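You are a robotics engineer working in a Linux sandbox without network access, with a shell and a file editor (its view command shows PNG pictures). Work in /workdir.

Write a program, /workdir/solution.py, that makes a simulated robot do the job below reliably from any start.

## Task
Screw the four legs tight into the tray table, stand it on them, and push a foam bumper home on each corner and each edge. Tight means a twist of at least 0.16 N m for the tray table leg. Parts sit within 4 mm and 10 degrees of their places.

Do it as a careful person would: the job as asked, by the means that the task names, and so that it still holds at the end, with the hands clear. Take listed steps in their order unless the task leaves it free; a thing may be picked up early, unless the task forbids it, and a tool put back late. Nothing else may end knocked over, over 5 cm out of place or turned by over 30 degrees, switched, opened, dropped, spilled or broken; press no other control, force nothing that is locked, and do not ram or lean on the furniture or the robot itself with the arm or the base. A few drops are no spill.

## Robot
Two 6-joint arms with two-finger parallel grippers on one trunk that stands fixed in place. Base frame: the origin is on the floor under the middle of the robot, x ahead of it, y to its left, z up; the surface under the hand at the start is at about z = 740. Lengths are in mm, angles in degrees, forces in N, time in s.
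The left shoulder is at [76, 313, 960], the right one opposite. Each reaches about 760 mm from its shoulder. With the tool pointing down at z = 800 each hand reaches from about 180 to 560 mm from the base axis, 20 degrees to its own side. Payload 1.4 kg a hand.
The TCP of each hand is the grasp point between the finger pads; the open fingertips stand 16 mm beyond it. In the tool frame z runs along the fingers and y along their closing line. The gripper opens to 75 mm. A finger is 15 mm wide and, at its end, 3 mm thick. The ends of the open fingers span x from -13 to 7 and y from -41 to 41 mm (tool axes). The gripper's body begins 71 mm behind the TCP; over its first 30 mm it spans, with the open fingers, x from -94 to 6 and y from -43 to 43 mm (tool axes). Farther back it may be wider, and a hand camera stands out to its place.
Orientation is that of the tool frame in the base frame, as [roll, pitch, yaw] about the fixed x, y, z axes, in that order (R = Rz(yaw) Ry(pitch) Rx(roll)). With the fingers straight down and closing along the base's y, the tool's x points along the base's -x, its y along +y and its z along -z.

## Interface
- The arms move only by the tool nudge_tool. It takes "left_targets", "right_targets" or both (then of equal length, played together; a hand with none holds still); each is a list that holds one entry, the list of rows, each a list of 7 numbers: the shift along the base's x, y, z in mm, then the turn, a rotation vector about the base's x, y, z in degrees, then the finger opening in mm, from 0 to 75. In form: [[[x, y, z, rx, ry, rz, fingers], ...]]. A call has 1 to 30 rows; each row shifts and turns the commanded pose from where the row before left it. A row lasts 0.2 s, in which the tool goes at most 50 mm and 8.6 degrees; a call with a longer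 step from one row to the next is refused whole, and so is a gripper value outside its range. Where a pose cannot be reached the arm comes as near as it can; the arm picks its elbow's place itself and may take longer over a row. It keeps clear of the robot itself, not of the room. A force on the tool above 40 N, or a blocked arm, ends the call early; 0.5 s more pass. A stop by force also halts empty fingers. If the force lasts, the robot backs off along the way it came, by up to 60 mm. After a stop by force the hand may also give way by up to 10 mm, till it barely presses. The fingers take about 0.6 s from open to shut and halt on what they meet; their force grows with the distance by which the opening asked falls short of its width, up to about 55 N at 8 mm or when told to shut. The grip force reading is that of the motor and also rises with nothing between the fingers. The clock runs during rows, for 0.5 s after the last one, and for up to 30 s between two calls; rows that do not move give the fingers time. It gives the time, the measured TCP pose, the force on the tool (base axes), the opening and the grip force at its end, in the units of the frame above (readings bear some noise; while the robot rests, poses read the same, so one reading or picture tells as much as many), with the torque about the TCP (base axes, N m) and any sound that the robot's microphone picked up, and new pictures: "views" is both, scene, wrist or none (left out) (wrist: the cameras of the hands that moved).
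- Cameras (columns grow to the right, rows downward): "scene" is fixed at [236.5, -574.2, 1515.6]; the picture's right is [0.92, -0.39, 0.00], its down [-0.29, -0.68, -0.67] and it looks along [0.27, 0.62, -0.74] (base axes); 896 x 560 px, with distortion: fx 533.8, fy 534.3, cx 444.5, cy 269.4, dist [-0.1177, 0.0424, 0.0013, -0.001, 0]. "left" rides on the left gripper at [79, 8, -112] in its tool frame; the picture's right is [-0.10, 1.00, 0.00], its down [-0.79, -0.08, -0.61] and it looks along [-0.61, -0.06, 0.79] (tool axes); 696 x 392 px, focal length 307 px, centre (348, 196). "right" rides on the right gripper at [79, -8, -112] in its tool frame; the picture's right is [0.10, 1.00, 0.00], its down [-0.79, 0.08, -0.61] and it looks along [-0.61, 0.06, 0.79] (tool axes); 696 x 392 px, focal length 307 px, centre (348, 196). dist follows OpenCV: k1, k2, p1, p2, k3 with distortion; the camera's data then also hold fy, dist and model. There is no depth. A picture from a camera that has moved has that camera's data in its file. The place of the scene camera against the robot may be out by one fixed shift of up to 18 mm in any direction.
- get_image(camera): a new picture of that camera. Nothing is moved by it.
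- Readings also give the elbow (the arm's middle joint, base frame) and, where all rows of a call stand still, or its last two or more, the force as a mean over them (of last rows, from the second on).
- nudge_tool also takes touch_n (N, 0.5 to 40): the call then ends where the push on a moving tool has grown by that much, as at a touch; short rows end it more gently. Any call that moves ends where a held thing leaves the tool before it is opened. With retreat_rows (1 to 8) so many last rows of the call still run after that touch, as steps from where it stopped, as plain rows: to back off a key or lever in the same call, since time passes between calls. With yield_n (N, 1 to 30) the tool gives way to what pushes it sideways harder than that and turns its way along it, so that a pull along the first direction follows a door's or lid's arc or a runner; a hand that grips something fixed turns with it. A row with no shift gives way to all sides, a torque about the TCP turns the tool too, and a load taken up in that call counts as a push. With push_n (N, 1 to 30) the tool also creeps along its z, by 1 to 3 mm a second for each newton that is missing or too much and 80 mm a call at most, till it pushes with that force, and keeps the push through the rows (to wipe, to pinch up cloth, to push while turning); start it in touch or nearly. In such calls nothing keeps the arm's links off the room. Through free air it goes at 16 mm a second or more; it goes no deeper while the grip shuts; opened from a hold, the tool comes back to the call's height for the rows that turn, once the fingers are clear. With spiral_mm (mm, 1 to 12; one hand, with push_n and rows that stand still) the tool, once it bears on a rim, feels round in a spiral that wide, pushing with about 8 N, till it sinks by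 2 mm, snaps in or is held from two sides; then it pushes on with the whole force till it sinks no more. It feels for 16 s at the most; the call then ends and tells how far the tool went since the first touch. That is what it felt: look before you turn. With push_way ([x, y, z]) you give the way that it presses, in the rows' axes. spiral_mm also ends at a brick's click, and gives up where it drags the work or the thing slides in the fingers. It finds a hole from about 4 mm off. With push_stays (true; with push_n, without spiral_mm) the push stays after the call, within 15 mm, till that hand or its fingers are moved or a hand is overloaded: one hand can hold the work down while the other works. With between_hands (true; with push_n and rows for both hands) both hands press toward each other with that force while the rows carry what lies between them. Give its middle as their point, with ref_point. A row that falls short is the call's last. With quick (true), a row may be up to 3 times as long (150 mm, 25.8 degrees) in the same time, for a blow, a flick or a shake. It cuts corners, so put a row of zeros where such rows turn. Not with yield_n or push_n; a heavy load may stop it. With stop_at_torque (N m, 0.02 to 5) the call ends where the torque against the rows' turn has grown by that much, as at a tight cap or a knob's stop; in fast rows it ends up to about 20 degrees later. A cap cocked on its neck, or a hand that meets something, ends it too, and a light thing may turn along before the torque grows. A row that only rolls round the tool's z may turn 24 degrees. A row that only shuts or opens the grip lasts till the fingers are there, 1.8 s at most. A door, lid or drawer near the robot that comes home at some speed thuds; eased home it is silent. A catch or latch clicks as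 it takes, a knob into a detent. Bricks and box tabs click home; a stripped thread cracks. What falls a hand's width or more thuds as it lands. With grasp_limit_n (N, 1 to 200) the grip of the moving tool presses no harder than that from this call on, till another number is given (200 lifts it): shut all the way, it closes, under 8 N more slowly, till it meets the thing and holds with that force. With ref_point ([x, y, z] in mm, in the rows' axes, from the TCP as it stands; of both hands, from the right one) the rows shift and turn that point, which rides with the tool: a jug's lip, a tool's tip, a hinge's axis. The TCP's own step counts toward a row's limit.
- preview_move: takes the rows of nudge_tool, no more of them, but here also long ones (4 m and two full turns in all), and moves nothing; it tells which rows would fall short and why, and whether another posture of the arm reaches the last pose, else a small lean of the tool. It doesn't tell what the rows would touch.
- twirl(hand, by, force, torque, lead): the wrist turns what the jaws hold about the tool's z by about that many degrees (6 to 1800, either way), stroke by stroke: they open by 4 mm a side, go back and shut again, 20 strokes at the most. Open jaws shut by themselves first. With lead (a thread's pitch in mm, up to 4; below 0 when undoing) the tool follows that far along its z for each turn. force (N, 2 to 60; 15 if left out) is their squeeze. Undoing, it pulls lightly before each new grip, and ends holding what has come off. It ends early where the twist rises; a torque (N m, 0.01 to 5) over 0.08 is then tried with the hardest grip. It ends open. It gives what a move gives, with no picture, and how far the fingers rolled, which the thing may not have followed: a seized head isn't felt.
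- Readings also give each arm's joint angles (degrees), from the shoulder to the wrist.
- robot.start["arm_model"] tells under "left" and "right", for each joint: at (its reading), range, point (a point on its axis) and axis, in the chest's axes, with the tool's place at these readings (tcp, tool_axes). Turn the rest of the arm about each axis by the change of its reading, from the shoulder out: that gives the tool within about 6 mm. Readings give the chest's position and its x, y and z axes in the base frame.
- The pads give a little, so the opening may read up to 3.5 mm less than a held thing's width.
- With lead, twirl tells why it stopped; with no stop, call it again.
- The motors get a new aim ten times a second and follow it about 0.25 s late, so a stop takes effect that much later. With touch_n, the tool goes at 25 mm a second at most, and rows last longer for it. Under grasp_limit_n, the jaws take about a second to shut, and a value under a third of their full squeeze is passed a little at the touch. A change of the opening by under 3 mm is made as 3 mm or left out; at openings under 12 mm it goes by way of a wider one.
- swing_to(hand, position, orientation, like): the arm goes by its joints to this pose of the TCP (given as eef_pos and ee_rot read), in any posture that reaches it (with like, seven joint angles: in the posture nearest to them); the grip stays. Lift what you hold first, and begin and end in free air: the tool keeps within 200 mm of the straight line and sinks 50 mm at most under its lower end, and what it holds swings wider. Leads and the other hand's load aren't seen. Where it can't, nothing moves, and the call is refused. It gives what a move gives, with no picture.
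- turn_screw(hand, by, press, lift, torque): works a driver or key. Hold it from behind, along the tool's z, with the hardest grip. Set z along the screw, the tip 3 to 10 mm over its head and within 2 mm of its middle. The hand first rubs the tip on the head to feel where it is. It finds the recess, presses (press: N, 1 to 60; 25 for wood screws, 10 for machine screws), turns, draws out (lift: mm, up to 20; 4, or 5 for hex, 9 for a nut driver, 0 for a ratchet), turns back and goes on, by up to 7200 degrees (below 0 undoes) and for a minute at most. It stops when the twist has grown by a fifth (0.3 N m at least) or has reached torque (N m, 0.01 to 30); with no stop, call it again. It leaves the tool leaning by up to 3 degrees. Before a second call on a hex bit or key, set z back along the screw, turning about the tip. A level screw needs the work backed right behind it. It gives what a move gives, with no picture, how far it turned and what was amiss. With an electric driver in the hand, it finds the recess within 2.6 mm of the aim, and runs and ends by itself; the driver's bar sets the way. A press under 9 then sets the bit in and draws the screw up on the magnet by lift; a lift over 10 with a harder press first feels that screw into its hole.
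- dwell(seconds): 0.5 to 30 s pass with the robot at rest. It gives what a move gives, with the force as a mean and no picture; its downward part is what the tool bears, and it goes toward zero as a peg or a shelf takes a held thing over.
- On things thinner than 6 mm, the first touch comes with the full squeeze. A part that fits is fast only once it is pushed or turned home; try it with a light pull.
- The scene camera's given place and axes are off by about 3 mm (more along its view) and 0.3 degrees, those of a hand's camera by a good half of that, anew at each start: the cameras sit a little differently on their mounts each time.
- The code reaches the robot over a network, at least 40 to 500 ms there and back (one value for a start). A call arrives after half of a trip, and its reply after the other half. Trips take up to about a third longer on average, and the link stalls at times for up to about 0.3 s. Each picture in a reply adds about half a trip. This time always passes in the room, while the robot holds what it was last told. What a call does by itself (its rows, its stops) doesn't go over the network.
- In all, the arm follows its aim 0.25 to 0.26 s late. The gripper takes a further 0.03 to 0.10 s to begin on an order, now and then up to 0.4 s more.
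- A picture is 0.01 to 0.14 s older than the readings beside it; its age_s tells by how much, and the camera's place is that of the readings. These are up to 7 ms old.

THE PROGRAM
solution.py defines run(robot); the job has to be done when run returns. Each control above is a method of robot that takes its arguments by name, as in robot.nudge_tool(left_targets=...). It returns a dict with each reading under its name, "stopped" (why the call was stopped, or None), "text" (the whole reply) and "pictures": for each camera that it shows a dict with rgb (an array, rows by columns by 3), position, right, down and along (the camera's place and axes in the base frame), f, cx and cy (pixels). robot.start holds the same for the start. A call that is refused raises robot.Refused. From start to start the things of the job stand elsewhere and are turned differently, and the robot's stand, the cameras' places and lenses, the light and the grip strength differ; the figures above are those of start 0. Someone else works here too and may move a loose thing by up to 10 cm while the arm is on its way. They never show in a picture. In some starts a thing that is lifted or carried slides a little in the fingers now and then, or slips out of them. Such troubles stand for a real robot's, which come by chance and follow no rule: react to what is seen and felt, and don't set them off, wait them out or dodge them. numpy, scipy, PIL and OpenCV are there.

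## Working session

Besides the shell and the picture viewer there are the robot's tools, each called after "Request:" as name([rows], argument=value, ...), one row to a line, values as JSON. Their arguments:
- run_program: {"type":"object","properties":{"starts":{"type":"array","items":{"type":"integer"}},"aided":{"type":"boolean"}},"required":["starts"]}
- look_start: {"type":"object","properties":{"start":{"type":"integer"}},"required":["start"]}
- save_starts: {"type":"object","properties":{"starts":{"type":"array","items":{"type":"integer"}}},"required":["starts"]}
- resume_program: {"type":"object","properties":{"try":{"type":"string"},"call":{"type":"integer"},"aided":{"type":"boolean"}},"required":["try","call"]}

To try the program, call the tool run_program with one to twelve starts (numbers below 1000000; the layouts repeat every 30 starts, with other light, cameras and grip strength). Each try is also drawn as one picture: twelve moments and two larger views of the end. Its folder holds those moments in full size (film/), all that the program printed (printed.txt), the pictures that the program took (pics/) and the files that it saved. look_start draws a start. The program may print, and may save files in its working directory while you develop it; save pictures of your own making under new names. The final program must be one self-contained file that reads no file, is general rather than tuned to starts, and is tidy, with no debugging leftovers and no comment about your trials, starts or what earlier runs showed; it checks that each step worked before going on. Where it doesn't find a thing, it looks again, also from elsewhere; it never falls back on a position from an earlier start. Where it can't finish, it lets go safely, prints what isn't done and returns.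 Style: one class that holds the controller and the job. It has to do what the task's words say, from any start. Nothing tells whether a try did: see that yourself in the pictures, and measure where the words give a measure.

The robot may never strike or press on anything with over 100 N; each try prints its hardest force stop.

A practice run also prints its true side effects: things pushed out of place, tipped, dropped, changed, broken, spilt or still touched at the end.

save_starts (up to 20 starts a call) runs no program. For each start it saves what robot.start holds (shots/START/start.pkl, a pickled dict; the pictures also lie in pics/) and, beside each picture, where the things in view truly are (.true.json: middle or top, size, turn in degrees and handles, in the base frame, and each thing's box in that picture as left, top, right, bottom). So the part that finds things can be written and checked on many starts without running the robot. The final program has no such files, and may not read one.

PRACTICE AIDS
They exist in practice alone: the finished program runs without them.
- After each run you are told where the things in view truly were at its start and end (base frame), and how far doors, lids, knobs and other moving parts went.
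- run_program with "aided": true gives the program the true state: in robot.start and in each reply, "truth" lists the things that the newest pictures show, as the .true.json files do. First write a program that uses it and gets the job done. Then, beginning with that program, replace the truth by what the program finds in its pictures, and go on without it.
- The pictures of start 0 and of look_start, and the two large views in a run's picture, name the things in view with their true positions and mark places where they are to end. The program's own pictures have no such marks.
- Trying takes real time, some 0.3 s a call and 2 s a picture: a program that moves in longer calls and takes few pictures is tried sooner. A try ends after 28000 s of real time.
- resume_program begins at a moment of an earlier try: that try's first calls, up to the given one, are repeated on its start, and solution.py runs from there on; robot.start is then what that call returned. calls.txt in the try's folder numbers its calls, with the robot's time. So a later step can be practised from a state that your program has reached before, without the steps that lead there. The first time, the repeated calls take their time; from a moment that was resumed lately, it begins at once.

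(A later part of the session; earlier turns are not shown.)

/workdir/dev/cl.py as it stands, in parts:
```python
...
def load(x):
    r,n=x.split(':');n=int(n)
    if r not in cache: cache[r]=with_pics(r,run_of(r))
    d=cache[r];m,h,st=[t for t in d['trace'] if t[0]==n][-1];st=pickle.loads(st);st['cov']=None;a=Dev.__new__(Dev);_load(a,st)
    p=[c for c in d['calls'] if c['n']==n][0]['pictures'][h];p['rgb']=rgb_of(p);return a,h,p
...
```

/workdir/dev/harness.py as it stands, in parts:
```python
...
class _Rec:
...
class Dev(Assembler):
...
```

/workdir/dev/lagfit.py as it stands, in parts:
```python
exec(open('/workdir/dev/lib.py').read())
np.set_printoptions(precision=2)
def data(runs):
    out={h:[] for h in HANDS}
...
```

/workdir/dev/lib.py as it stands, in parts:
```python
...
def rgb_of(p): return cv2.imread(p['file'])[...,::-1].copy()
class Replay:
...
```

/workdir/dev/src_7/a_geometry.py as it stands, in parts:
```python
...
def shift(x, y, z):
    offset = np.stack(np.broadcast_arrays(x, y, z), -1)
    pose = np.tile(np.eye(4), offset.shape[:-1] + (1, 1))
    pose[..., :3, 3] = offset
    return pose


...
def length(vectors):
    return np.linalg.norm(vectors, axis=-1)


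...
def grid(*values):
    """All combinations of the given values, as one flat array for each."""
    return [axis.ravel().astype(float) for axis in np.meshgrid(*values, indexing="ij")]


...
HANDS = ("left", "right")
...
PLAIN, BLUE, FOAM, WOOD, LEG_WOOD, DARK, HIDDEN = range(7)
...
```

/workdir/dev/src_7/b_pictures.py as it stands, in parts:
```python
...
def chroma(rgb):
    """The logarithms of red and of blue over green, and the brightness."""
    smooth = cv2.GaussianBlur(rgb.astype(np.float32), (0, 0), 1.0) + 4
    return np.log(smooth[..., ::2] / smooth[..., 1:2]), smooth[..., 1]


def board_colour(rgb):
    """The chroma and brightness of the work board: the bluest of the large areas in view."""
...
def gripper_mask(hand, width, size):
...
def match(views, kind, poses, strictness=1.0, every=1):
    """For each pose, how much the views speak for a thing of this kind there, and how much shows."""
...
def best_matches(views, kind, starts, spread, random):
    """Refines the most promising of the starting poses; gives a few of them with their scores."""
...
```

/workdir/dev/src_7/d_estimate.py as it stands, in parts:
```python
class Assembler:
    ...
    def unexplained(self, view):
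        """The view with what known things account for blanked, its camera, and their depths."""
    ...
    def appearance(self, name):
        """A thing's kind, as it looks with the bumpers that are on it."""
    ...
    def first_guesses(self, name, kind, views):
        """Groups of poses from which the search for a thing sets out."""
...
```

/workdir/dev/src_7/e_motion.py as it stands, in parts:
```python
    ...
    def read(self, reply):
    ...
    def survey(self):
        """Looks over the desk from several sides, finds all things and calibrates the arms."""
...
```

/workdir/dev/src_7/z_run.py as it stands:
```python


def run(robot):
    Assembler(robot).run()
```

```bash
cd /workdir; cat src/d_estimate.py
```

```text
class Assembler:
    """The estimate of the scene, the control of the arms, and the job."""

    def __init__(self, robot):
        self.robot = robot
        self.arms, self.things, self.views, self.done = {}, {}, [], set()
        self.pushes, self.firmness, self.searches, self.moves, self.heard = (Counter() for _ in range(5))
        self.worked, self.doubted, self.least_left = None, [], np.inf
        self.random = np.random.default_rng(0)
        self.cov = np.diag(np.tile(ERROR_SPREAD, 2) ** 2)
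        for i, hand in enumerate(HANDS):
            start, picture = robot.start, robot.start["pictures"][hand]
            grip, camera = read_pose(start, hand), shift(*picture["position"])
            camera[:3, :3] = Rotation.from_matrix(np.transpose(
                [picture["right"], picture["down"], picture["along"]])).as_matrix()
            joints = from_readings(hand, start[hand + "_joint angles"])
            self.arms[hand] = SimpleNamespace(
                errors=ERROR_MEAN.copy(), block=slice(36 * i, 36 * i + 36),
                lens=inverse(grip) @ camera, reference=board_colour(picture["rgb"]),
                size=picture["rgb"].shape[:2], focal=picture["f"],
                centre=np.array([picture["cx"], picture["cy"]]) - 0.5, joints=joints, lag=np.zeros(6),
                command=joints, aim=joints, load=np.zeros(6), way=np.zeros(6), bias=np.zeros(6),
                friction=IDLE_FRICTION.copy(), lessons=0, rows=0, opening=75.0, width=start[hand + "_grip_width"],
                held=None, placed=None)

    # ------------------------------------------------------------------------------- the estimate

    def joint_error(self, hand, joints, lag):
        errors = self.arms[hand].errors
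        return (errors[ZERO] + errors[DRIFT] + errors[SAG] * own_weight(chain(hand, joints))
                + errors[PLAY] * np.clip(lag / (0.8 * FRICTION), -1, 1) - FLEX * lag)

    def footing(self, hand):
        return shift(*BASE[hand]) @ motion(self.arms[hand].errors[FOOT]) @ shift(*-BASE[hand])

    def frames(self, hand, joints, lag=0.0):
        """Where the links truly are at these readings."""
        return self.footing(hand) @ chain(hand, joints + self.joint_error(hand, joints, lag))

    def joints_for(self, hand, poses, lag=0.0):
        """The readings at which the tool truly has these poses."""
        true = solve(hand, inverse(self.footing(hand)) @ poses)
        return true - self.joint_error(hand, true - self.arms[hand].errors[ZERO], lag)

    def arm_now(self, hand):
        arm = self.arms[hand]
        if arm.placed is None:
            frames = self.frames(hand, arm.joints, arm.lag)
            axes = joint_axes(frames)
            screws = np.c_[np.cross(frames[:6, :3, 3], axes) * RAD, axes].T
            arm.placed = frames, np.hstack([
                screws, screws * own_weight(chain(hand, arm.joints)),
                screws * np.clip(arm.lag / (0.8 * FRICTION), -1, 1), screws,
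                adjoint(shift(*BASE[hand])), np.zeros((6, 6))])
        return arm.placed

    def place(self, name):
        """The pose of a hand or a thing in the base frame."""
        if name is None:
            return np.eye(4)
        if name in HANDS:
            return self.arm_now(name)[0][6]
        return self.place(self.things[name].parent) @ self.things[name].pose

    def drawn(self, name):
        """A thing's pose together with the squeeze that foam gets between the fingers."""
        thing = self.things[name]
        if name not in BUMPERS or thing.parent not in HANDS:
            return self.place(name)
        squeeze = np.clip((self.arms[thing.parent].width + 1) / FOAM_WIDTH, 0.3, 1)
        return self.place(thing.parent) @ np.diag([1, squeeze, 1, 1]) @ thing.pose

    def twist(self, name):
        """How a hand or a thing moves with each number of the filter's state."""
        if name in self.things:
            matrix = self.twist(self.things[name].parent)
            matrix[:, self.things[name].block] += adjoint(self.place(name))
            return matrix
        matrix = np.zeros((6, len(self.cov)))
        if name in HANDS:
            matrix[:, self.arms[name].block] = self.arm_now(name)[1]
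        return matrix

    def camera(self, hand):
        arm = self.arms[hand]
        return self.place(hand) @ arm.lens @ motion(arm.errors[MOUNT])

    def set_joints(self, hand, joints, lag):
        """Takes new readings; the further the arm has moved, the less of its drift is known."""
        arm = self.arms[hand]
        kept = np.exp(-np.abs(joints - arm.joints).max() / 30 - 0.02)
        index = np.arange(len(self.cov))[arm.block][DRIFT]
        self.cov[index] *= kept
        self.cov[:, index] *= kept
        self.cov[index, index] += (1 - kept ** 2) * ERROR_SPREAD[DRIFT] ** 2
        arm.errors[DRIFT] *= kept
        arm.joints, arm.lag, arm.placed = joints, lag, None

    def correct(self, step):
        for arm in self.arms.values():
            arm.errors, arm.placed = arm.errors + step[arm.block], None
        for thing in self.things.values():
            thing.pose = thing.pose @ motion(step[thing.block])

    def observe(self, rows, residuals, spread):
        """A measurement that is linear in the filter's state."""
        noise = np.diag(np.broadcast_to(spread, len(rows)) ** 2)
        gain = self.cov @ rows.T @ np.linalg.inv(rows @ self.cov @ rows.T + noise)
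        self.cov = self.cov - gain @ rows @ self.cov
        self.correct(gain @ residuals)

    def snapshot(self):
        return (self.cov.copy(), {hand: arm.errors.copy() for hand, arm in self.arms.items()},
                {name: SimpleNamespace(**vars(thing)) for name, thing in self.things.items()})

    def restore(self, snapshot):
        self.cov = snapshot[0].copy()
        for hand, arm in self.arms.items():
            arm.errors, arm.placed = snapshot[1][hand].copy(), None
        self.things = {name: SimpleNamespace(**vars(thing)) for name, thing in snapshot[2].items()}

    def put(self, name, pose, spread):
        """Takes a thing to be at this pose, whatever was believed before."""
        if name not in self.things:
            size = len(self.cov)
            self.cov = np.pad(self.cov, (0, 6))
            self.things[name] = SimpleNamespace(kind=name.rstrip(" 1234"), block=slice(size, size + 6), is_clear=True)
        thing = self.things[name]
        thing.pose, thing.parent, thing.seat, thing.lost = pose, None, None, False
        self.cov[thing.block] = self.cov[:, thing.block] = 0
        self.loosen(name, spread)

    def lose(self, name):
        """Gives up the place of a thing; under the desk, its stand-in is in nobody's way."""
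        spot = self.place(name)[:2, 3] if name in self.things else self.place("board")[:2, 3]
        self.put(name, shift(*spot, DESK - 150), np.ones(6))
        self.things[name].lost = True
        self.done.discard(name)

    def loosen(self, name, spread, frame=None):
        """Allows for a thing having moved: along and about the axes of a frame or of the base."""
        pose, index = self.place(name), self.things[name].block
        mixing = adjoint(inverse(pose) @ (shift(*pose[:3, 3]) if frame is None else frame)) * spread
        self.cov[index, index] += mixing @ mixing.T

    def attach(self, name, parent):
        """From now on the thing moves with this hand or thing, or stays where it is."""
        thing, pose = self.things[name], self.place(name)
        change = np.eye(len(self.cov))
        change[thing.block] += adjoint(inverse(pose)) @ (self.twist(thing.parent) - self.twist(parent))
        self.cov = change @ self.cov @ change.T
        thing.pose, thing.parent = inverse(self.place(parent)) @ pose, parent

    def constrain(self, name, parent, frame, twist, spread):
        """The thing lies by this twist, in the frame's axes, from where it is believed to be."""
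        known = np.isfinite(spread)
        rows = adjoint(inverse(frame)) @ (self.twist(name) - self.twist(parent))
        self.observe(rows[known], np.asarray(twist)[known], np.asarray(spread)[known])

    def ground(self, points, but=None):
        """The height of the desk, the board or the flat tray under each point."""
        local = carry(inverse(self.place("board")), points)
        level = np.where((np.abs(local[..., :2]) < BOARD_HALF).all(-1), BOARD_TOP, DESK)
        if "tray" in self.things and but != "tray" and abs(self.place("tray")[2, 2]) > 0.99:
            local, top = carry(inverse(self.place("tray")), points), self.place("tray")[2, 3] + TRAY_HALF[2]
            level = np.where((np.abs(local[..., :2]) < TRAY_HALF[:2] - 2).all(-1)
                             & (points[..., 2] > top - 8), top, level)
        return level

    def lowest(self, name):
        """The point of a thing, with what is fixed to it, that is nearest to the ground; its height."""
        points = np.concatenate([carry(self.place(part), SHAPES[self.things[part].kind].samples[:, 0])
                                 for part in [name] + self.riders(name)])
        heights = points[:, 2] - self.ground(points, name)
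        return points[np.argmin(heights)], heights.min()

    def touches_ground(self, name, spread=0.4):
        point, height = self.lowest(name)
        if abs(height) < 12:
            self.constrain(name, None, shift(*point), -height * np.r_[Z, 0, 0, 0],
                           [np.inf, np.inf, spread, np.inf, np.inf, np.inf])

    def stands_upright(self, name):
        """The thing rests on the ground with its z axis upward or downward."""
        pose = self.place(name)
        self.constrain(name, None, shift(*pose[:3, 3]),
                       np.r_[0, 0, 0, aligning(pose[:3, 2] * np.sign(pose[2, 2]), Z)],
                       [np.inf, np.inf, np.inf, 0.15, 0.15, np.inf])
        self.touches_ground(name, 0.25)

    # ------------------------------------------------------------------------------------ seeing

    def view_of(self, hand, picture):
        arm = self.arms[hand]
        rgb = picture["rgb"].astype(np.float32)
        colours = classify(rgb, arm.reference)
        colours[gripper_mask(hand, arm.width, colours.shape)] = HIDDEN
        shades = np.dstack([rgb[..., 0] - rgb[..., 1], rgb[..., 2] - rgb[..., 1], 0.35 * rgb[..., 1]])
        return SimpleNamespace(hand=hand, joints=arm.joints, lag=arm.lag, colours=colours,
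                               shades=shades, light=rgb[..., 1].copy(), focal=arm.focal, centre=arm.centre,
                               spheres=self.spheres_now(OTHER[hand]))

    def cast(self, view, pixels):
        """What each pixel should show: the thing's name, the colour and the depth."""
        camera = self.camera(view.hand)
        directions = rays(view, camera, pixels)
        depths = np.full(len(pixels), np.inf)
        names, colours = np.full(len(pixels), "", object), np.full(len(pixels), PLAIN)
        for name, thing in self.things.items():
            eye = inverse(self.drawn(name)) @ camera
            local = rays(view, eye, pixels)
            for piece in SHAPES[thing.kind].pieces:
                if piece.planes is not None and self.is_known(name):
                    depth = entry_depth(piece, eye[:3, 3], local)
                    nearer = depth < depths
                    depths[nearer], names[nearer], colours[nearer] = depth[nearer], name, piece.colour
        offsets = view.spheres[:, :3] - camera[:3, 3]
        along = unit(directions) @ offsets.T
        covered = ((length(offsets) ** 2 - along ** 2 < (view.spheres[:, 3] + 6) ** 2) & (along > 0)
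                   & (along < (depths * length(directions))[:, None])).any(1)
        names[covered], colours[covered] = "", HIDDEN
        return names, colours, depths

    def outlines(self, view, names):
        """The parts of the things' outlines that nothing hides and that stand out in colour."""
        camera = self.camera(view.hand)
        whole = {name: silhouette(view, camera, SHAPES[self.things[name].kind], self.drawn(name))
                 for name in names}
        probes = [project(view, camera, carry(self.drawn(name), points))[:, None]
                  + normals[:, None] * np.array([[-1.5], [1.5], [4.0]])
                  for name, (points, normals, _, _) in whole.items()]
        if not probes:
            return {}
        shown, colours, _ = (found.reshape(-1, 3) for found in
                             self.cast(view, np.concatenate(probes).reshape(-1, 2)))
        outlines, first = {}, 0
        for name, parts in whole.items():
            rows, colour = slice(first, first + len(parts[0])), parts[2]
            first = rows.stop
            keep = ((shown[rows, 0] == name) & (colours[rows, 0] == colour)
                    & BORDERS[colour[:, None], colours[rows, 1:]].all(1))
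            if keep.sum() > 2:
                outlines[name] = [part[keep] for part in (*parts, colours[rows, 1])]
        if "tray" in outlines:
            # A side of the slab that lies in shade doesn't look like wood, which then ends at the nearer edge.
            points, beyond, eye = outlines["tray"][0], outlines["tray"][4], inverse(self.place("tray")) @ camera
            shaded = (np.isin(colours_at(view, project(view, eye, points * [1, 1, 0])), (PLAIN, DARK))
                      & (points[:, 2] * eye[2, 3] < 0) & (beyond == BLUE))
            points[shaded, 2] = 4.5 * np.sign(eye[2, 3])
        return outlines

    def fit(self, view, names):
        """Updates the filter with these things' outlines; tells how well each was borne out."""
        arm, total, widest = self.arms[view.hand], np.zeros(len(self.cov)), np.inf
        for share in (1, 0.6, 0.35, 0.2, 0.1, 0, 0):
            if share and widest < 3.5:
                continue
            if widest > 5:
                outlines = self.outlines(view, names)
            camera, camera_twist = self.camera(view.hand), self.twist(view.hand)
            camera_twist[:, arm.block][:, MOUNT] = adjoint(camera)
            information, pull = np.zeros_like(self.cov), np.zeros_like(total)
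            support, widest = {}, 0
            for name, (points, normals, colours, spans, beyond) in outlines.items():
                world = carry(self.drawn(name), points)
                pixels, depth = project(view, camera, world), (world - camera[:3, 3]) @ camera[:3, 2]
                slope = np.c_[view.focal * normals, -((pixels - view.centre) * normals).sum(1)]
                slope = slope @ camera[:3, :3].T / np.maximum(depth, 10)[:, None]
                rows = np.c_[slope, np.cross(world, slope) * RAD]
                relative = self.twist(name) - camera_twist
                spread = np.sqrt(np.abs((rows @ (relative @ self.cov @ relative.T) * rows).sum(1)))
                reach = 2.6 + share * np.minimum(2.5 * spread, 36)
                distance, found = find_edges(view, pixels, normals, colours, beyond, reach)
                weights = (found * spans / (1 + spans.sum() / 400) / 12
                           / (0.12 + ((reach - 2.6) / 3) ** 2) / (1 + (3.5 * distance / reach) ** 2))
                weights *= 0.03 if name == "leaflet" and len(names) > 1 else 1
                information += relative.T @ (rows.T * weights @ rows) @ relative
                pull += relative.T @ (rows.T @ (weights * distance))
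                matched = found & (np.abs(distance) < 1.6)
                unclear = ~matched & is_murky(view, pixels, normals, colours, beyond)
                support[name] = agreement(normals, spans * np.where(unclear, 0.35, 1), matched)
                widest = max(widest, reach.max())
            system = np.eye(len(total)) + self.cov @ information
            step = np.linalg.solve(system, self.cov @ (pull + information @ total)) - total
            self.correct(step)
            total += step
        self.cov = np.linalg.solve(system, self.cov)
        self.cov = (self.cov + self.cov.T) / 2
        return support

    def revisit(self, views, names):
        """Fits things in earlier views."""
        now = {hand: (arm.joints, arm.lag) for hand, arm in self.arms.items()}
        supports = []
        for view in views:
            self.set_joints(view.hand, view.joints, view.lag)
            supports.append(self.fit(view, names))
        for hand in HANDS:
            self.set_joints(hand, *now[hand])
        return supports

    def unexplained(self, view):
        """The view with what known things account for blanked, its camera, and their depths."""
        arm, (rows, columns) = self.arms[view.hand], view.colours.shape
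        now = arm.joints, arm.lag
        arm.joints, arm.lag, arm.placed = view.joints, view.lag, None
        pixels = np.stack(grid(np.arange(1.5, rows, 4), np.arange(1.5, columns, 4))[::-1], -1)
        names, expected, depths = (found.reshape(-1, columns // 4) for found in self.cast(view, pixels))
        camera = self.camera(view.hand)
        (arm.joints, arm.lag), arm.placed = now, None

        def covering(mask):
            return ndimage.binary_dilation(mask).repeat(4, 0).repeat(4, 1)[:rows, :columns]

        colours = view.colours.copy()
        if self.is_known("tray") and self.is_known("leaflet"):
            colours[(colours == WOOD) & ~covering((names == "tray") | (names == "leaflet"))] = LEG_WOOD
        for colour in (FOAM, LEG_WOOD, DARK):
            colours[covering(expected == colour) & (colours == colour)] = HIDDEN
        if "leaflet" not in self.things:
            colours[covering(names == "tray")] = PLAIN
        colours[covering(expected == HIDDEN)] = HIDDEN
        colours[covering(names == "leaflet") & (colours == FOAM)] = PLAIN
        depths = np.where(names == "board", 9999, np.minimum(depths, 9999)).astype(np.float32)
        return SimpleNamespace(colours=colours, depths=depths, camera=camera, light=view.light,
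                               focal=view.focal, centre=view.centre)

    def is_known(self, name):
        thing = self.things.get(name)
        return bool(thing) and not thing.lost and (thing.parent != "tray" or self.is_known("tray"))

    def is_standing(self):
        return self.is_known("tray") and self.place("tray")[2, 2] < -0.98

    def levels(self):
        """The heights on which a loose thing may lie."""
        if self.is_known("tray"):
            return [BOARD_TOP, self.place("tray")[2, 3] + TRAY_HALF[2]]
        return [BOARD_TOP]

    def appearance(self, name):
        """A thing's kind, as it looks with the bumpers that are on it."""
        kind, fitted = SHAPES[name.rstrip(" 1234")], [part for part in self.riders(name) if part in BUMPERS]
        if not fitted:
            return kind
        spheres = self.spheres_of(fitted, name)
        bare = kind.probes[(length(kind.probes[:, None] - spheres[:, :3]) - spheres[:, 3]).min(1) > 3]
        foam = [carry(self.things[part].pose, SHAPES[self.things[part].kind].probes[:8]) for part in fitted]
        probes = np.concatenate([bare, *foam])
        order = self.random.permutation(len(probes))
        return SimpleNamespace(**{**vars(kind), "probes": probes[order],
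                                  "probe_colours": np.where(order < len(bare), WOOD, FOAM)})

    def first_guesses(self, name, kind, views):
        """Groups of poses from which the search for a thing sets out."""
        yaws = {"board": [0], "leaflet": [-30, -15, 0, 15, 30]}.get(name, np.arange(0, 360, 15))
        rests, groups = kind.rests, []
        if name == "tray":
            rests = rests if self.done.issuperset(LEGS) else rests[:1]
        if self.riders(name):
            yaws = heading(self.place(name)[:3, 0]) + np.arange(-60, 61, 12)
        for level in self.levels():
            for rest in rests:
                spots = seeds(views, kind, level + rest[2, 3])
                if level > BOARD_TOP:
                    local = carry(inverse(self.place("tray")), spots)
                    spots = spots[(np.abs(local[:, :2]) < TRAY_HALF[:2]).all(1)]
                turns = spin(2, [0] if name in LEGS and abs(rest[2, 2]) > 0.9 else yaws)
                groups.append((shift(*spots.T)[:, None] @ turns @ shift(0, 0, -rest[2, 3]) @ rest).reshape(-1, 4, 4))
        groups = groups if name == "tray" else [np.concatenate(groups)]
        if name in BUMPERS and self.is_standing():
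            kind = self.things[name].kind
            groups += [self.seat_frame(kind, index) @ bumper_stops(kind) for index in self.free_seats(kind)]
        return [group for group in groups if len(group)]

    def suppose(self, name, pose, spread, views):
        """Takes a thing to be at a pose where the views suggest it, lying as such things can."""
        self.put(name, pose, spread + [1, 1, 0.4, 0.15, 0.15, 0] if name != "board" else (15, 20, 0, 0, 0, 2))
        thing = self.things[name]
        for index in self.free_seats(thing.kind) if name in BUMPERS and self.is_standing() else ():
            lying = self.lying(name, index)
            if abs(lying[2, 3]) < 9 and length(lying[:2, 3]) < 48 and lying[1, 1] > 0.9:
                self.lay_on_rim(name, index, lying)
                return
        if name in EDGES:
            thing.pose, thing.is_clear = slot_turned_right(views, pose, SHAPES[thing.kind].solids[0].half[0]), False
        elif name in LEGS and abs(pose[2, 2]) > 0.9:
            self.stands_upright(name)
        elif name in LEGS:
            self.loosen(name, (0, 0, 8, 0, 0, 0), pose)

    def search(self, name, views):
        """Looks for a thing among what the views show and no known thing accounts for."""
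        kind, parts = self.appearance(name), [name] + self.riders(name)
        if name in self.things:
            self.things[name].lost = True
        blanked = [self.unexplained(view) for view in views]
        spread = np.array([min(kind.spacing / 2, 10)] * 2 + [0, 0, 0, 2 if name == "board" else 6])
        if kind.spacing < 20:
            spread[2:5] = (2.5, 4, 4) if name in LEGS else (1, 1, 1)
        candidates = [candidate for group in self.first_guesses(name, kind, blanked)
                      for candidate in zip(*best_matches(blanked, kind, group, spread, self.random))
                      if candidate[1] > {"board": 0.1, "tray": 0.2}.get(name, 0.4)]
        before, best, most = self.snapshot(), None, 40
        for pose, score in sorted(candidates, key=lambda candidate: -candidate[1])[:7]:
            self.suppose(name, pose, spread, blanked)
            nearest = [views[i] for i in np.argsort([-match([view], kind, pose)[0] for view in blanked])]
            self.revisit(nearest[:3], parts)
            if name in PARTS and self.things[name].parent is None:
                self.touches_ground(name)
            supports = [found for support in self.revisit(nearest, parts) for found in support.values()]
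            evidence = sum(found.pixels * (found.share + found.worst - 0.8) for found in supports)
            self.note(name, score, evidence, supports)
            if evidence > most:
                best, most = self.snapshot(), evidence
            self.restore(before)
        if best:
            self.restore(best)
        return bool(best)

    def note(self, *a):
        pass

    def absorb(self, view):
        """Brings the estimate up to date with a new view, allowing for things that have moved."""
        self.views = [earlier for earlier in self.views[-9:] if earlier is not view] + [view]
        names = [name for name in ["board"] + PARTS if self.is_known(name)]
        before = self.snapshot()
        support = self.fit(view, names)
        settled = ["board", *self.done, *self.riders(OTHER[view.hand])]
        doubtful = [name for name, found in support.items()
                    if name not in settled and found.pixels > 40 and found.worst < 0.45]
        doubtful += ["tray"] * self.is_refuted("tray", support)
        failed = []
        for _ in range(2 if doubtful else 0):
            self.restore(before)
            for name in set(doubtful) - set(failed):
                free = self.things[name].seat is None
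                self.loosen(name, (7, 7, 2, 2, 2, 5) if free else (2, 2, 2, 1, 1, 1))
            second = self.fit(view, [name for name in names if name not in failed])
            support.update(second)
            if failed:
                break
            failed = [name for name in doubtful if name not in second or second[name].worst < 0.55]
            if not failed:
                break
        for name in set(doubtful) - set(failed):
            if self.things[name].parent is None:
                self.touches_ground(name)
        for name in failed:
            is_free = self.things[name].parent is None and all(arm.held != name for arm in self.arms.values())
            self.things[name].lost = is_free and self.is_refuted(name, support)
        return support

    def merit(self, support, names):
        """By how many pixels the outlines of these things are more borne out than not."""
        return sum(found.pixels * (2 * found.share - 1) for name, found in support.items() if name in names)

    def is_refuted(self, name, support):
        """Whether a view speaks against a thing, with the bumpers on it, being where it is believed."""
        found = [support[part] for part in [name] + self.riders(name)
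                 if part in support and (part == name or part in BUMPERS)]
        pixels = sum(part.pixels for part in found)
        least, share = (250, 0.4) if name == "tray" else (80, 0.5)
        return bool(pixels > least and sum(part.pixels * part.share for part in found) < share * pixels)
```

```bash
cd /workdir; cat dev/lib.py; cat dev/harness.py; cat build.py; cat dev/m_all.py
```

```text
import sys,pickle,json,time,glob,os
os.chdir('/tmp')
src=''.join(open(f).read() for f in sorted(glob.glob('/workdir/'+os.environ.get('SRC','src')+'/[a-y]_*.py')))+open('/workdir/dev/harness.py').read()
exec(src)
os.chdir('/workdir')
def L(*a): 
    if VERB: print(*a)
VERB=False
def run_of(r): return pickle.load(open(f'/workdir/runs/{r}/trace.pkl','rb'))
def with_pics(r,d):
    files=sorted(glob.glob(f'/workdir/runs/{r}/pics/*_*.png'),key=lambda f:int(os.path.basename(f).split('_')[0]))
    byhand={h:[f for f in files if f.endswith(h+'.png') and not os.path.basename(f).startswith('000')] for h in HANDS+('scene',)}
    for c in d['calls'][::-1]:
        for h,p in c['pictures'].items():
            if byhand[h]: p['file']=byhand[h].pop()
    return d
def rgb_of(p): return cv2.imread(p['file'])[...,::-1].copy()
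class Replay:
    class Refused(Exception): pass
    def __init__(s,r):
        s.d=with_pics(r,run_of(r));s.start=s.d['start'];s.i=0
    def __getattr__(s,name):
        def call(**k):
            c=dict(s.d['calls'][s.i]);s.i+=1
            assert c['call'][0]==name
            c['pictures']={h:dict(p,rgb=rgb_of(p)) for h,p in c['pictures'].items()}
            return c
        return call
def state_at(d,n,pick=None):
    a=Dev.__new__(Dev);a.views=[];a.trace=[];a.marks={};_load(a,pickle.loads(d['marks'][n]));return a
def all_truth(d,upto=10**9):
    T={}
    for c in [d['start']]+[c for c in d['calls'] if c['n']<=upto]:
        for t in c.get('truth') or []: T[t['name'],tuple(np.round(np.array(t['centre'])/8))]=t
    return list(T.values())
def compare(a,T):
    B=[t for t in T if 'board' in t['name']][0];b=a.place('board');Bt=shift(*B['centre'][:2],746)@spin(2,wrapped(B['yaw']+90,180));out=[]
    for n in PARTS+['leaflet']:
        if n not in a.things or a.things[n].lost: out.append(f'{_short(n)}:MISSING');continue
        k=a.things[n].kind;M=Bt@inverse(b)@a.place(n);c=_centre(k,M)
        if k=='leaflet': c=M[:3,3]+[0,0,133]
        TT=[t for t in T if t['name']==_NAMES.get(k,'tray table leaflet')]
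        if not TT: continue
        t=min(TT,key=lambda t:length(c-t['centre']));e=c-t['centre']
        if k=='leg':
            tilt=np.degrees(np.arccos(M[2,2]));ang=wrapped(heading(M[:3,2])-t['yaw']+90) if 10<t['tilt']<170 else 0
            out.append(f"{_short(n)}:{e[0]:.0f},{e[1]:.0f},{e[2]:.0f}/{tilt-t['tilt']:.0f}")
        elif k in('long bumper','short bumper'):
            if length(e)>2.5 or M[1,1]<.99: out.append(f"{_short(n)}:{e.round(0)} slot {M[:3,1].round(1)}")
        elif length(e)>(2.5 if k!='leaflet' else 12): out.append(f"{_short(n)}:{e.round(0)}")
    return ' '.join(out)+f" board {(b[:2,3]-Bt[:2,3]).round(0)}"
def overlay(a,view,rgb,sc=2):
    im=cv2.resize(np.clip(rgb[...,::-1]*1.2,0,255).astype(np.uint8),None,fx=sc,fy=sc,interpolation=cv2.INTER_CUBIC)
    cam=a.camera(view.hand)
    for name,(P,n,col,sp,by) in a.outlines(view,[k for k,t in a.things.items() if not t.lost]).items():
        px=project(view,cam,carry(a.drawn(name),P));d,f=find_edges(view,px,n,col,by,np.full(len(P),2.6))
        for u,ok in zip(px,f&(np.abs(d)<1.6)): cv2.circle(im,(int((u[0]+.5)*sc),int((u[1]+.5)*sc)),1,(0,255,0) if ok else (0,0,255),-1)
    return im


# ---- development harness
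import pickle as _pickle, time as _time, traceback as _tb, signal as _signal, base64 as _b64, zlib as _zlib
np.set_printoptions(precision=1, suppress=True, linewidth=200)
_LOG = open('log.txt', 'w')
def L(*a):
    print(f'[{_REC.n} {_REC.t:.0f}]', *a, file=_LOG, flush=True)
class _Rec:
    def __init__(s, robot, n=0):
        s.r = robot; s.n = n; s.t = 0; s.Refused = robot.Refused; s.start = robot.start; s.calls = []; s.truth = None; s.t0 = _time.time()
    def __getattr__(s, name):
        def call(**k):
            if s.n > MAX_CALLS or _time.time() - s.t0 > MAX_WALL: raise SystemExit('too long')
            try: d = getattr(s.r, name)(**k)
            except s.Refused as e:
                L('REFUSED', name, e); raise
            s.n += 1; s.t = d.get('time', s.t)
            if d.get('pictures'): s.truth = d.get('truth')
            e = {a: b for a, b in d.items() if a != 'pictures'}; e['n'] = s.n; e['call'] = (name, k)
            e['pictures'] = {c: {a: b for a, b in p.items() if a != 'rgb'} for c, p in d.get('pictures', {}).items()}
            s.calls.append(e)
            if d.get('stopped'): L('STOPPED', d['stopped'])
            for line in d.get('text', '').split('\n'):
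                if any(w in line.lower() for w in ('sound', 'heard', 'click', 'thud', 'crack')): L('SOUND', line)
            return d
        return call
def _state(a):
    return dict(cov=a.cov, arms={h: dict(vars(x)) for h, x in a.arms.items()}, things={n: dict(vars(x)) for n, x in a.things.items()},
                extra={k: v for k, v in vars(a).items() if k not in ('cov', 'arms', 'things', 'robot', 'views', 'reply', 'trace', 'marks')})
def _load(a, st):
    a.cov = st['cov']; a.arms = {h: SimpleNamespace(**x) for h, x in st['arms'].items()}
    for x in a.arms.values():
        if not hasattr(x, 'rows'): vars(x).update(rows=0, lessons=0, bias=np.zeros(6), friction=IDLE_FRICTION.copy())
    a.things = {n: SimpleNamespace(**x) for n, x in st['things'].items()}; [vars(t).setdefault('is_clear', True) for t in a.things.values()]; a.done = set(); a.pushes, a.firmness, a.searches, a.moves, a.heard = (Counter() for _ in range(5)); a.worked, a.doubted, a.least_left = None, [], np.inf; vars(a).update(st['extra'])
def _short(n): return n[0] + n[1] + n[-1]
_NAMES = {'tray': 'tray table top', 'leg': 'tray table leg', 'corner bumper': 'corner bumper', 'long bumper': 'long edge bumper', 'short bumper': 'short edge bumper'}
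def _centre(kind, M):
    return carry(M, np.array([{'tray': (0, 0, 8), 'leg': (0, 0, 0), 'corner bumper': (12.9, 12.9, 0)}.get(kind, (0, 4, 0))], float))[0]
class Dev(Assembler):
    def __init__(s, robot):
        super().__init__(robot); s.trace = []; s.marks = {}
    def errs(s, names=None):
        out = {}
        if not _REC.truth: return out
        for n in names or s.things:
            k = s.things[n].kind; T = [t for t in _REC.truth if t['name'] == _NAMES.get(k)]
            if T:
                B = [t for t in _REC.truth if 'board' in t['name']]; c = _centre(k, s.place(n))
                if B: b = s.place('board'); c = carry(inverse(b), c[None])[0] + [*B[0]['centre'][:2], 746]
                t = min(T, key=lambda t: length(c - t['centre'])); out[_short(n)] = (c - t['centre'], t['yaw'], t['tilt'])
        return out
    def watch_rim(s, *a):
        s.quiet = True
        try: return super().watch_rim(*a)
        finally: s.quiet = False
    def absorb(s, view):
        H = s.place(view.hand); sup = super().absorb(view); d = difference(s.place(view.hand), H)
        if not getattr(s, 'quiet', 0): L('  look', view.hand, 'innov', round(length(d[:3]), 1), round(length(d[3:]), 2), ' '.join(f'{_short(n)}:{x.pixels:.0f}/{x.share:.2f}/{x.worst:.2f}' + '!' * s.things[n].lost for n, x in sup.items() if x.pixels > 30 and (x.worst < .6 or s.things[n].parent in HANDS)),
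          *[f'{k}{e}' for k, e in s.errs([n for n in sup if s.things[n].parent in HANDS] or ['board']).items()])
        st = _state(s); st.pop('cov'); s.trace.append((_REC.n, view.hand, _pickle.dumps(st)))
        return sup
    def search(s, name, views, *a, **k):
        r = super().search(name, views, *a, **k)
        L('  search', name, r, *([s.place(name)[:3, 3], s.place(name)[:3, 2].round(1), heading(s.place(name)[:3, 0]).round(0)] if r else [])); return r
    def note(s, name, score, ev, sup):
        L('    cand', name, round(float(score), 2), round(ev), s.place(name)[:3, 3], s.place(name)[:3, 2], s.place(name)[:3, 1], ' '.join(f'{x.pixels:.0f}/{x.share:.2f}' for x in sup))
    def settle(s, hand, *a, **k):
        n = _REC.n; r = super().settle(hand, *a, **k); L('  settle', hand, round(r, 2), 'calls', _REC.n - n); return r
    def grip(s, hand, opening, **k):
        r = super().grip(hand, opening, **k); L('  grip', hand, round(opening, 1), '->', r, s.reply[hand + '_finger_force']); return r
    def plan_move(s, name, *a, **k):
        r = super().plan_move(name, *a, **k)
        L('  plan', name, *([r.hand, round(r.cost, 1), 'slant', round(np.arccos(-r.grasp[2, 2]) / RAD), 'at', r.grasp[:3, 3], 'to', r.target[:3, 3], r.target[:3, 2]] if r else [None])); return r
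    def twist_felt(s, hand):
        r = super().twist_felt(hand); L('  twist', r, 'lag', s.arms[hand].lag, s.truth_near(s.place(hand)[:3, 3])); return r
    def bore(s, name, index):
        r = super().bore(name, index); L('  bore', r, s.truth_near(s.place(name)[:3, 3])); return r
    def truth_near(s, p, word='leg'):
        T = [t for t in getattr(s, 'reply', {}).get('truth') or [] if isinstance(t, dict) and word in t['name']]
        return min([(t['centre'], t['yaw'], t['tilt']) for t in T], key=lambda t: length(p - t[0])) if T else ''
    def true_lying(s, name, index):
        kind = s.things[name].kind; b = s.truth_near(s.place(name)[:3, 3], _NAMES[kind]); t = s.truth_near(s.place(name)[:3, 3], 'top')
        if not b or not t: return b
        T = s.place('tray'); T = shift(*t[0][:2], 884) @ spin(2, heading(T[:3, 0]) + wrapped(t[1] - heading(T[:3, 0]), 180)) @ spin(0, 180); S = T @ SEATS[kind][index]
        yaw = wrapped(b[1] - heading(S[:3, 0]) - 45 * (kind == 'corner bumper'), 90 if kind == 'corner bumper' else 180)
        return 'true', carry(inverse(S), np.array([b[0]]))[0] - _centre(kind, spin(2, yaw)), round(yaw), b[2], t[0][:2], t[1]
    def attempt(s, action):
        def logged():
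            try: action()
            except (RuntimeError, s.robot.Refused) as e:
                L('MISHAP', e, [f.name for f in _tb.extract_tb(e.__traceback__) if f.name not in ('method', 'logged')][-5:]); raise
        logged.__name__ = action.__name__
        return super().attempt(logged)
    def mark(s, tag):
        L('MARK', tag); s.marks[_REC.n] = _pickle.dumps(_state(s))
    def show(s, tag, hand):
        d = s.reply; arm = s.arms[hand]
        L(tag, hand, 'p', s.place(hand)[:3, 3], 'q', arm.joints, 'lag', arm.lag, 'F', d[hand + '_ft_force'], d[hand + '_ft_torque'], 'w', arm.width)
def _traced(name):
    def method(s, *a, **k):
        s.mark(name + ' ' + ' '.join(str(x) for x in a if isinstance(x, (str, int)))); t = _time.process_time()
        try: return getattr(Assembler, name)(s, *a, **k)
        except RuntimeError as e:
            L('FAILED', name, e); raise
    setattr(Dev, name, method)
for _n in ('find','stand_up','set_on_stud','screw_in','tighten','shift_tray','drag','pick_up','set_down','turn_over','tip_onto_edge','tip_onto_feet','rake','fit_bumper','push_home','check_slot','let_go'):
    if hasattr(Assembler, _n): _traced(_n)
MAX_CALLS, MAX_WALL, RESUME = 1600, 6000, None
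def run(robot):
    global _REC
    def stop(*a): raise SystemExit('watchdog')
    try: _signal.signal(_signal.SIGVTALRM, stop); _signal.setitimer(_signal.ITIMER_VIRTUAL, 2400, 5)
    except Exception: pass
    _REC = _Rec(robot, RESUME[0] if RESUME else 0)
    if RESUME:
        a = Dev.__new__(Dev); a.robot = _REC; a.views = []; a.trace = []; a.marks = {}; _load(a, _pickle.loads(_zlib.decompress(_b64.b64decode(RESUME[1]))))
    else: a = Dev(_REC)
    try: main(a)
    except BaseException:
        L(_tb.format_exc()); print(_tb.format_exc()[-700:])
    a.mark('end')
    _pickle.dump(dict(calls=_REC.calls, trace=a.trace, marks=a.marks, start={k: v for k, v in robot.start.items()}), open('trace.pkl', 'wb'))
    print('calls', _REC.n, 'time', _REC.t, 'cpu', round(_time.process_time()), 'wall', round(_time.time() - _REC.t0))
def _pf(s, names, index):
    r = Assembler.plan_fitting(s, names, index); seat = s.seat_frame(s.things[names[0]].kind, index)
    L('  fitting', index, seat[:2, 3], *([r.name, r.hand, round(r.cost, 1), 'at', r.entry.grasp[:3, 3], r.entry.grasp[:3, 2], 'q', s.joints_for(r.hand, seat @ r.entry.poses[-1] @ r.entry.grasp).round(), 'hold', (s.place('tray') @ r.hold)[:3, 3].round()] if r else [None])); return r
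Dev.plan_fitting = _pf
def _pp(s, name, index, pose, *a, **k):
    r = Assembler.plan_push(s, name, index, pose, *a, **k)
    if len(a) < 2 or not r: L('  pushing', name, index, *([r.hand, round(r.cost, 1), 'at', r.touch[:3, 3], r.touch[:3, 2], 'slant', round(r.slant, 2), 'q', s.joints_for(r.hand, s.seat_frame(s.things[name].kind, index) @ r.touch).round(), 'hold', (s.place('tray') @ r.hold)[:3, 3].round()] if r else [None]))
    return r
Dev.plan_push = _pp
"""build.py [final | MAIN [run call]]"""
import sys,glob,pickle,zlib,base64,re
src=''.join(open(f).read() for f in sorted(glob.glob('/workdir/src/[a-y]_*.py')))
if sys.argv[1]=='final':
    src=src.replace('    def note(self, *a):\n        pass\n\n','')
    src=re.sub(r'(?m)^ *(L\(|self\.show\(|self\.mark\(|self\.note\().*\n','',src)
    src=re.sub(r'(?m)^( *)for hand in (hands|HANDS):\n(?=\n|(?!\1 ))','',src)
    src=src.replace('        supports = [self.absorb(view) for view in self.pictures(*self.holders())]\n','        supports = [self.absorb(view) for view in self.pictures(*self.holders())]\n')
    src+=open('/workdir/src/z_run.py').read()
else:
    src+=open('/workdir/dev/harness.py').read()+open(f'/workdir/dev/{sys.argv[1]}.py').read()
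    if len(sys.argv)>2:
        n=int(sys.argv[3]);m=pickle.load(open(f'/workdir/runs/{sys.argv[2]}/trace.pkl','rb'))['marks'][n]
        src+=f'\nRESUME=({n},{base64.b64encode(zlib.compress(m))!r})\n'
compile(src,'solution.py','exec');open('/workdir/solution.py','w').write(src);print(len(src.split('\n')),'lines')
def main(a):
    if RESUME: a.survey = lambda: None
    a.run()
```

```bash
cd /workdir; export OMP_NUM_THREADS=1 OPENBLAS_NUM_THREADS=1; ls shots; cat > dev/bc.py <<'E'
exec(open('/workdir/dev/lib.py').read())
for s in sorted(os.listdir('shots'),key=int):
    st=pickle.load(open(f'shots/{s}/start.pkl','rb'));out=f'{s:>4}'
    for h in HANDS:
        p=st['pictures'][h];rgb=p['rgb']
        pk,g=board_colour(rgb)
        T=json.load(open(f'shots/{s}/pics/000_{h}.true.json'));T=T if isinstance(T,list) else T.get('things',T)
        B=[t for t in T if 'board' in t['name']]
        tint,green=chroma(rgb)
        if B:
            c=np.array(B[0]['centre']);pts=np.stack(grid(np.arange(-150,151,6)+c[0],np.arange(-390,391,6)+c[1]),-1);pts=np.c_[pts,np.full(len(pts),746)]
            loc=(pts-p['position'])@np.array([p['right'],p['down'],p['along']]).T;px=(loc[:,:2]/loc[:,2:]*p['f']+[p['cx'],p['cy']]).astype(int)
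            ok=(px>=0).all(1)&(px<[696,392]).all(1);px=px[ok];px=px[~gripper_mask(h,75,green.shape)[px[:,1],px[:,0]]]
            t=tint[px[:,1],px[:,0]];gg=green[px[:,1],px[:,0]];k=2*t[:,1]-t[:,0];sel=k>np.percentile(k,50)
            tr=np.median(t[sel],0);share=(length(tint-tr)<0.04).mean()
            out+=f' | {h} {pk.round(2)} {g:.0f} true {tr.round(2)} {np.median(gg[sel]):.0f} sh {share:.2f}'+(' BAD' if length(tr-pk)>0.03 else '')
        else: out+=f' | {h} {pk} {g:.0f} no board'
    print(out)
E
sed -i 's/np.set_printoptions(precision=1/np.set_printoptions(precision=1/' dev/harness.py; python3 - <<'E'
import numpy as np
exec(open('/workdir/dev/bc.py').read().replace("for s in sorted","np.set_printoptions(precision=2)\nfor s in sorted"))
E
```

```text
0
1
10
100
101
102
103
104
105
106
107
108
109
11
110
111
112
113
114
115
116
117
118
12
13
14
15
16
17
18
19
2
20
21
22
23
24
25
26
27
28
29
3
4
47
5
6
7
8
9
   0 | left [-0.02  0.08] 116 true [-0.02  0.04] 120 sh 0.07 BAD | right [-0.05  0.08] 82 true [-0.06  0.07] 82 sh 0.18
   1 | left [-0.06  0.08] 81 true [-0.06  0.04] 83 sh 0.04 BAD | right [-0.1  0.1] 70 true [-0.1   0.09] 72 sh 0.20
   2 | left [-0.08  0.05] 78 true [-0.09  0.03] 77 sh 0.13 | right [-0.12  0.06] 78 true [-0.12  0.04] 78 sh 0.15
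   3 | left [-0.12  0.19] 90 true [-0.14  0.17] 91 sh 0.07 | right [-0.08  0.16] 83 true [-0.09  0.15] 84 sh 0.23
   4 | left [-0.14  0.14] 93 true [-0.15  0.13] 90 sh 0.22 | right [-0.12  0.12] 109 true [-0.12  0.12] 116 sh 0.20
   5 | left [-0.1   0.09] 86 true [-0.11  0.08] 90 sh 0.13 | right [-0.03  0.07] 75 true [-0.05  0.06] 71 sh 0.18
   6 | left [-0.19  0.18] 72 true [-0.2   0.17] 71 sh 0.16 | right [-0.15  0.16] 80 true [-0.16  0.15] 88 sh 0.13
   7 | left [-0.06 -0.01] 75 true [-0.07 -0.01] 83 sh 0.15 | right [-0.07  0.05] 78 true [-0.09  0.03] 84 sh 0.17
   8 | left [-0.16  0.15] 79 true [-0.17  0.14] 80 sh 0.17 | right [-0.15  0.15] 87 true [-0.16  0.14] 91 sh 0.18
   9 | left [-0.12  0.14] 91 true [-0.13  0.13] 95 sh 0.09 | right [-0.12  0.12] 107 true [-0.13  0.11] 108 sh 0.22
  10 | left [-0.09  0.1 ] 70 true [-0.1   0.09] 73 sh 0.14 | right [-0.06  0.05] 86 true [-0.08  0.02] 86 sh 0.15
  11 | left [-0.07  0.08] 117 true [-0.08  0.06] 119 sh 0.15 | right [-0.12  0.12] 96 true [-0.12  0.12] 101 sh 0.17
  12 | left [-0.13  0.14] 89 true [-0.15  0.13] 85 sh 0.18 | right [-0.13  0.12] 90 true [-0.14  0.11] 99 sh 0.18
  13 | left [-0.13  0.12] 99 true [-0.15  0.1 ] 94 sh 0.20 | right [-0.12  0.11] 106 true [-0.12  0.09] 107 sh 0.19
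  14 | left [-0.12  0.16] 81 true [-0.13  0.15] 81 sh 0.22 | right [-0.12  0.15] 74 true [-0.13  0.14] 76 sh 0.24
  15 | left [-0.15  0.15] 89 true [-0.16  0.13] 92 sh 0.08 | right [-0.16  0.17] 92 true [-0.16  0.15] 91 sh 0.24
  16 | left [-0.09  0.06] 89 true [-0.09  0.05] 90 sh 0.15 | right [-0.12  0.09] 82 true [-0.12  0.08] 88 sh 0.20
  17 | left [-0.08  0.06] 86 true [-0.09  0.05] 87 sh 0.09 | right [-0.04  0.04] 79 true [-0.05  0.03] 93 sh 0.22
  18 | left [-0.15  0.11] 76 true [-0.16  0.09] 74 sh 0.20 | right [-0.12  0.09] 68 true [-0.13  0.08] 68 sh 0.19
  19 | left [-0.07  0.06] 98 true [-0.08  0.03] 99 sh 0.06 | right [-0.05  0.07] 97 true [-0.07  0.06] 102 sh 0.13
  20 | left [-0.12  0.04] 76 true [-0.13  0.02] 74 sh 0.15 | right [-0.12  0.06] 72 true [-0.13  0.04] 77 sh 0.12
  21 | left [-0.1   0.12] 74 true [-0.12  0.1 ] 74 sh 0.14 | right [-0.18  0.15] 67 true [-0.18  0.14] 67 sh 0.16
  22 | left [-0.15  0.12] 88 true [-0.16  0.11] 88 sh 0.17 | right [-0.12  0.12] 92 true [-0.14  0.11] 93 sh 0.15
  23 | left [-0.15  0.12] 79 true [-0.16  0.12] 77 sh 0.19 | right [-0.18  0.16] 87 true [-0.19  0.15] 85 sh 0.20
  24 | left [-0.06  0.09] 102 true [-0.06  0.07] 101 sh 0.08 | right [-0.08  0.1 ] 89 true [-0.08  0.09] 91 sh 0.23
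  25 | left [-0.12  0.14] 86 true [-0.12  0.13] 87 sh 0.21 | right [-0.14  0.17] 72 true [-0.15  0.16] 78 sh 0.16
  26 | left [-0.12  0.1 ] 110 true [-0.12  0.08] 114 sh 0.07 | right [-0.13  0.16] 96 true [-0.14  0.15] 102 sh 0.23
  27 | left [-0.15  0.12] 117 true [-0.16  0.12] 112 sh 0.20 | right [-0.12  0.12] 94 true [-0.12  0.12] 99 sh 0.17
  28 | left [-0.1  0.1] 78 true [-0.11  0.1 ] 86 sh 0.14 | right [-0.12  0.11] 83 true [-0.12  0.1 ] 81 sh 0.17
  29 | left [-0.09  0.11] 76 true [-0.09  0.08] 76 sh 0.11 | right [-0.07  0.12] 97 true [-0.08  0.12] 93 sh 0.23
  47 | left [-0.1   0.04] 63 true [-0.12  0.03] 67 sh 0.19 | right [-0.03  0.03] 59 true [-0.04  0.02] 67 sh 0.18
 100 | left [-0.13  0.09] 96 true [-0.14  0.08] 102 sh 0.16 | right [-0.12  0.09] 83 true [-0.13  0.07] 83 sh 0.18
 101 | left [-0.04  0.06] 75 true [-0.05  0.05] 76 sh 0.16 | right [-0.08  0.08] 85 true [-0.09  0.06] 90 sh 0.15
 102 | left [-0.12  0.09] 98 true [-0.12  0.07] 93 sh 0.20 | right [-0.13  0.1 ] 85 true [-0.14  0.1 ] 92 sh 0.21
 103 | left [0.04 0.04] 98 true [0.03 0.02] 99 sh 0.10 | right [-0.12  0.1 ] 86 true [-0.13  0.09] 86 sh 0.24
 104 | left [-0.13  0.09] 72 true [-0.15  0.08] 74 sh 0.20 | right [-0.13  0.08] 66 true [-0.13  0.07] 64 sh 0.24
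 105 | left [-0.09  0.12] 101 true [-0.09  0.1 ] 106 sh 0.09 | right [-0.09  0.11] 81 true [-0.1  0.1] 81 sh 0.24
 106 | left [-0.1   0.14] 115 true [-0.11  0.13] 116 sh 0.15 | right [-0.07  0.14] 101 true [-0.08  0.12] 111 sh 0.16
 107 | left [-0.07  0.09] 94 true [-0.08  0.07] 95 sh 0.18 | right [-0.1   0.11] 88 true [-0.11  0.1 ] 95 sh 0.23
 108 | left [-0.1   0.12] 79 true [-0.12  0.1 ] 76 sh 0.18 | right [-0.08  0.11] 75 true [-0.09  0.09] 71 sh 0.22
 109 | left [-0.1   0.11] 104 true [-0.11  0.08] 107 sh 0.05 | right [-0.1   0.14] 91 true [-0.11  0.13] 90 sh 0.13
 110 | left [-0.12  0.11] 95 true [-0.12  0.09] 95 sh 0.15 | right [-0.12  0.14] 72 true [-0.12  0.13] 72 sh 0.19
 111 | left [-0.16  0.12] 75 true [-0.18  0.1 ] 75 sh 0.16 | right [-0.18  0.18] 88 true [-0.19  0.16] 83 sh 0.16
 112 | left [-0.13  0.15] 82 true [-0.13  0.13] 82 sh 0.12 | right [-0.14  0.18] 92 true [-0.16  0.16] 91 sh 0.15
 113 | left [-0.09  0.09] 77 true [-0.1   0.07] 73 sh 0.20 | right [-0.06  0.07] 72 true [-0.07  0.06] 71 sh 0.19
 114 | left [-0.14  0.17] 98 true [-0.15  0.15] 97 sh 0.08 | right [-0.12  0.12] 79 true [-0.12  0.13] 83 sh 0.23
 115 | left [-0.05  0.08] 88 true [-0.06  0.06] 90 sh 0.20 | right [-0.06  0.08] 94 true [-0.07  0.08] 101 sh 0.16
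 116 | left [-0.05  0.1 ] 110 true [-0.06  0.08] 113 sh 0.08 | right [-0.08  0.11] 91 true [-0.09  0.1 ] 101 sh 0.24
 117 | left [-0.06  0.1 ] 122 true [-0.07  0.07] 121 sh 0.08 | right [-0.07  0.11] 107 true [-0.08  0.1 ] 106 sh 0.19
 118 | left [-0.14  0.19] 75 true [-0.15  0.18] 77 sh 0.11 | right [-0.1   0.18] 76 true [-0.12  0.16] 72 sh 0.17
```

```bash
cd /workdir; export OMP_NUM_THREADS=1 OPENBLAS_NUM_THREADS=1; cat runs/064_start47/log.txt | head -20; cat > /tmp/s47.py <<'E'
exec(open('/workdir/dev/lib.py').read())
VERB=True
R=Replay('064_start47');_REC=_Rec(R);a=Dev(_REC)
V=[]
class Stop(Exception):pass
def srch(name,views):
    V.extend(views);raise Stop
a.search=srch
try:a.survey()
except Stop:pass
del a.search
kind=a.appearance('board');bl=[a.unexplained(v) for v in V]
spread=np.array([10,10,0,0,0,2.])
for g in a.first_guesses('board',kind,bl):
    P,S=best_matches(bl,kind,g,spread,a.random);print(P[:,:3,3],S*100)
print([match([v],kind,shift(460,60,746)) for v in bl])
pal=np.array([[0,0,0],[128,128,128],[255,120,0],[0,200,0],[60,180,255],[0,60,200],[255,0,255]],np.uint8)
print(dict(DARK=DARK,PLAIN=PLAIN,BLUE=BLUE,FOAM=FOAM,WOOD=WOOD,LEG=LEG_WOOD,HID=HIDDEN))
ims=[]
pics=[rgb_of(p) for c in R.d['calls'] for h,p in c['pictures'].items()]
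for v,p in zip(V,pics): ims.append(np.hstack([p[...,::-1],pal[v.colours]]))
ims=[cv2.resize(i,None,fx=.5,fy=.5) for i in ims]
cv2.imwrite('pics/o.png',np.vstack([np.hstack(ims[i:i+2]) for i in range(0,len(ims),2)]))
E
python3 /tmp/s47.py
```

```text
[12 28]   search board False
[12 28] MISHAP the work board was not found ['survey']
[12 28] MARK end
[[454.1  45.1 746. ]] [9.8]
[(np.float32(0.12142857), np.float64(0.6785714285714286)), (np.float32(0.04999999), np.float64(0.8035714285714286)), (np.float32(-0.23928571), np.float64(0.5178571428571429)), (np.float32(-0.033928573), np.float64(0.39285714285714285)), (np.float32(-0.19464286), np.float64(0.8214285714285714)), (np.float32(-0.44464287), np.float64(0.8571428571428571)), (np.float32(0.13214286), np.float64(0.4107142857142857)), (np.float32(-0.01428572), np.float64(0.4107142857142857)), (np.float32(0.071428575), np.float64(0.16071428571428573)), (np.float32(-0.026785715), np.float64(0.017857142857142856))]
{'DARK': 5, 'PLAIN': 0, 'BLUE': 1, 'FOAM': 2, 'WOOD': 3, 'LEG': 4, 'HID': 6}
```

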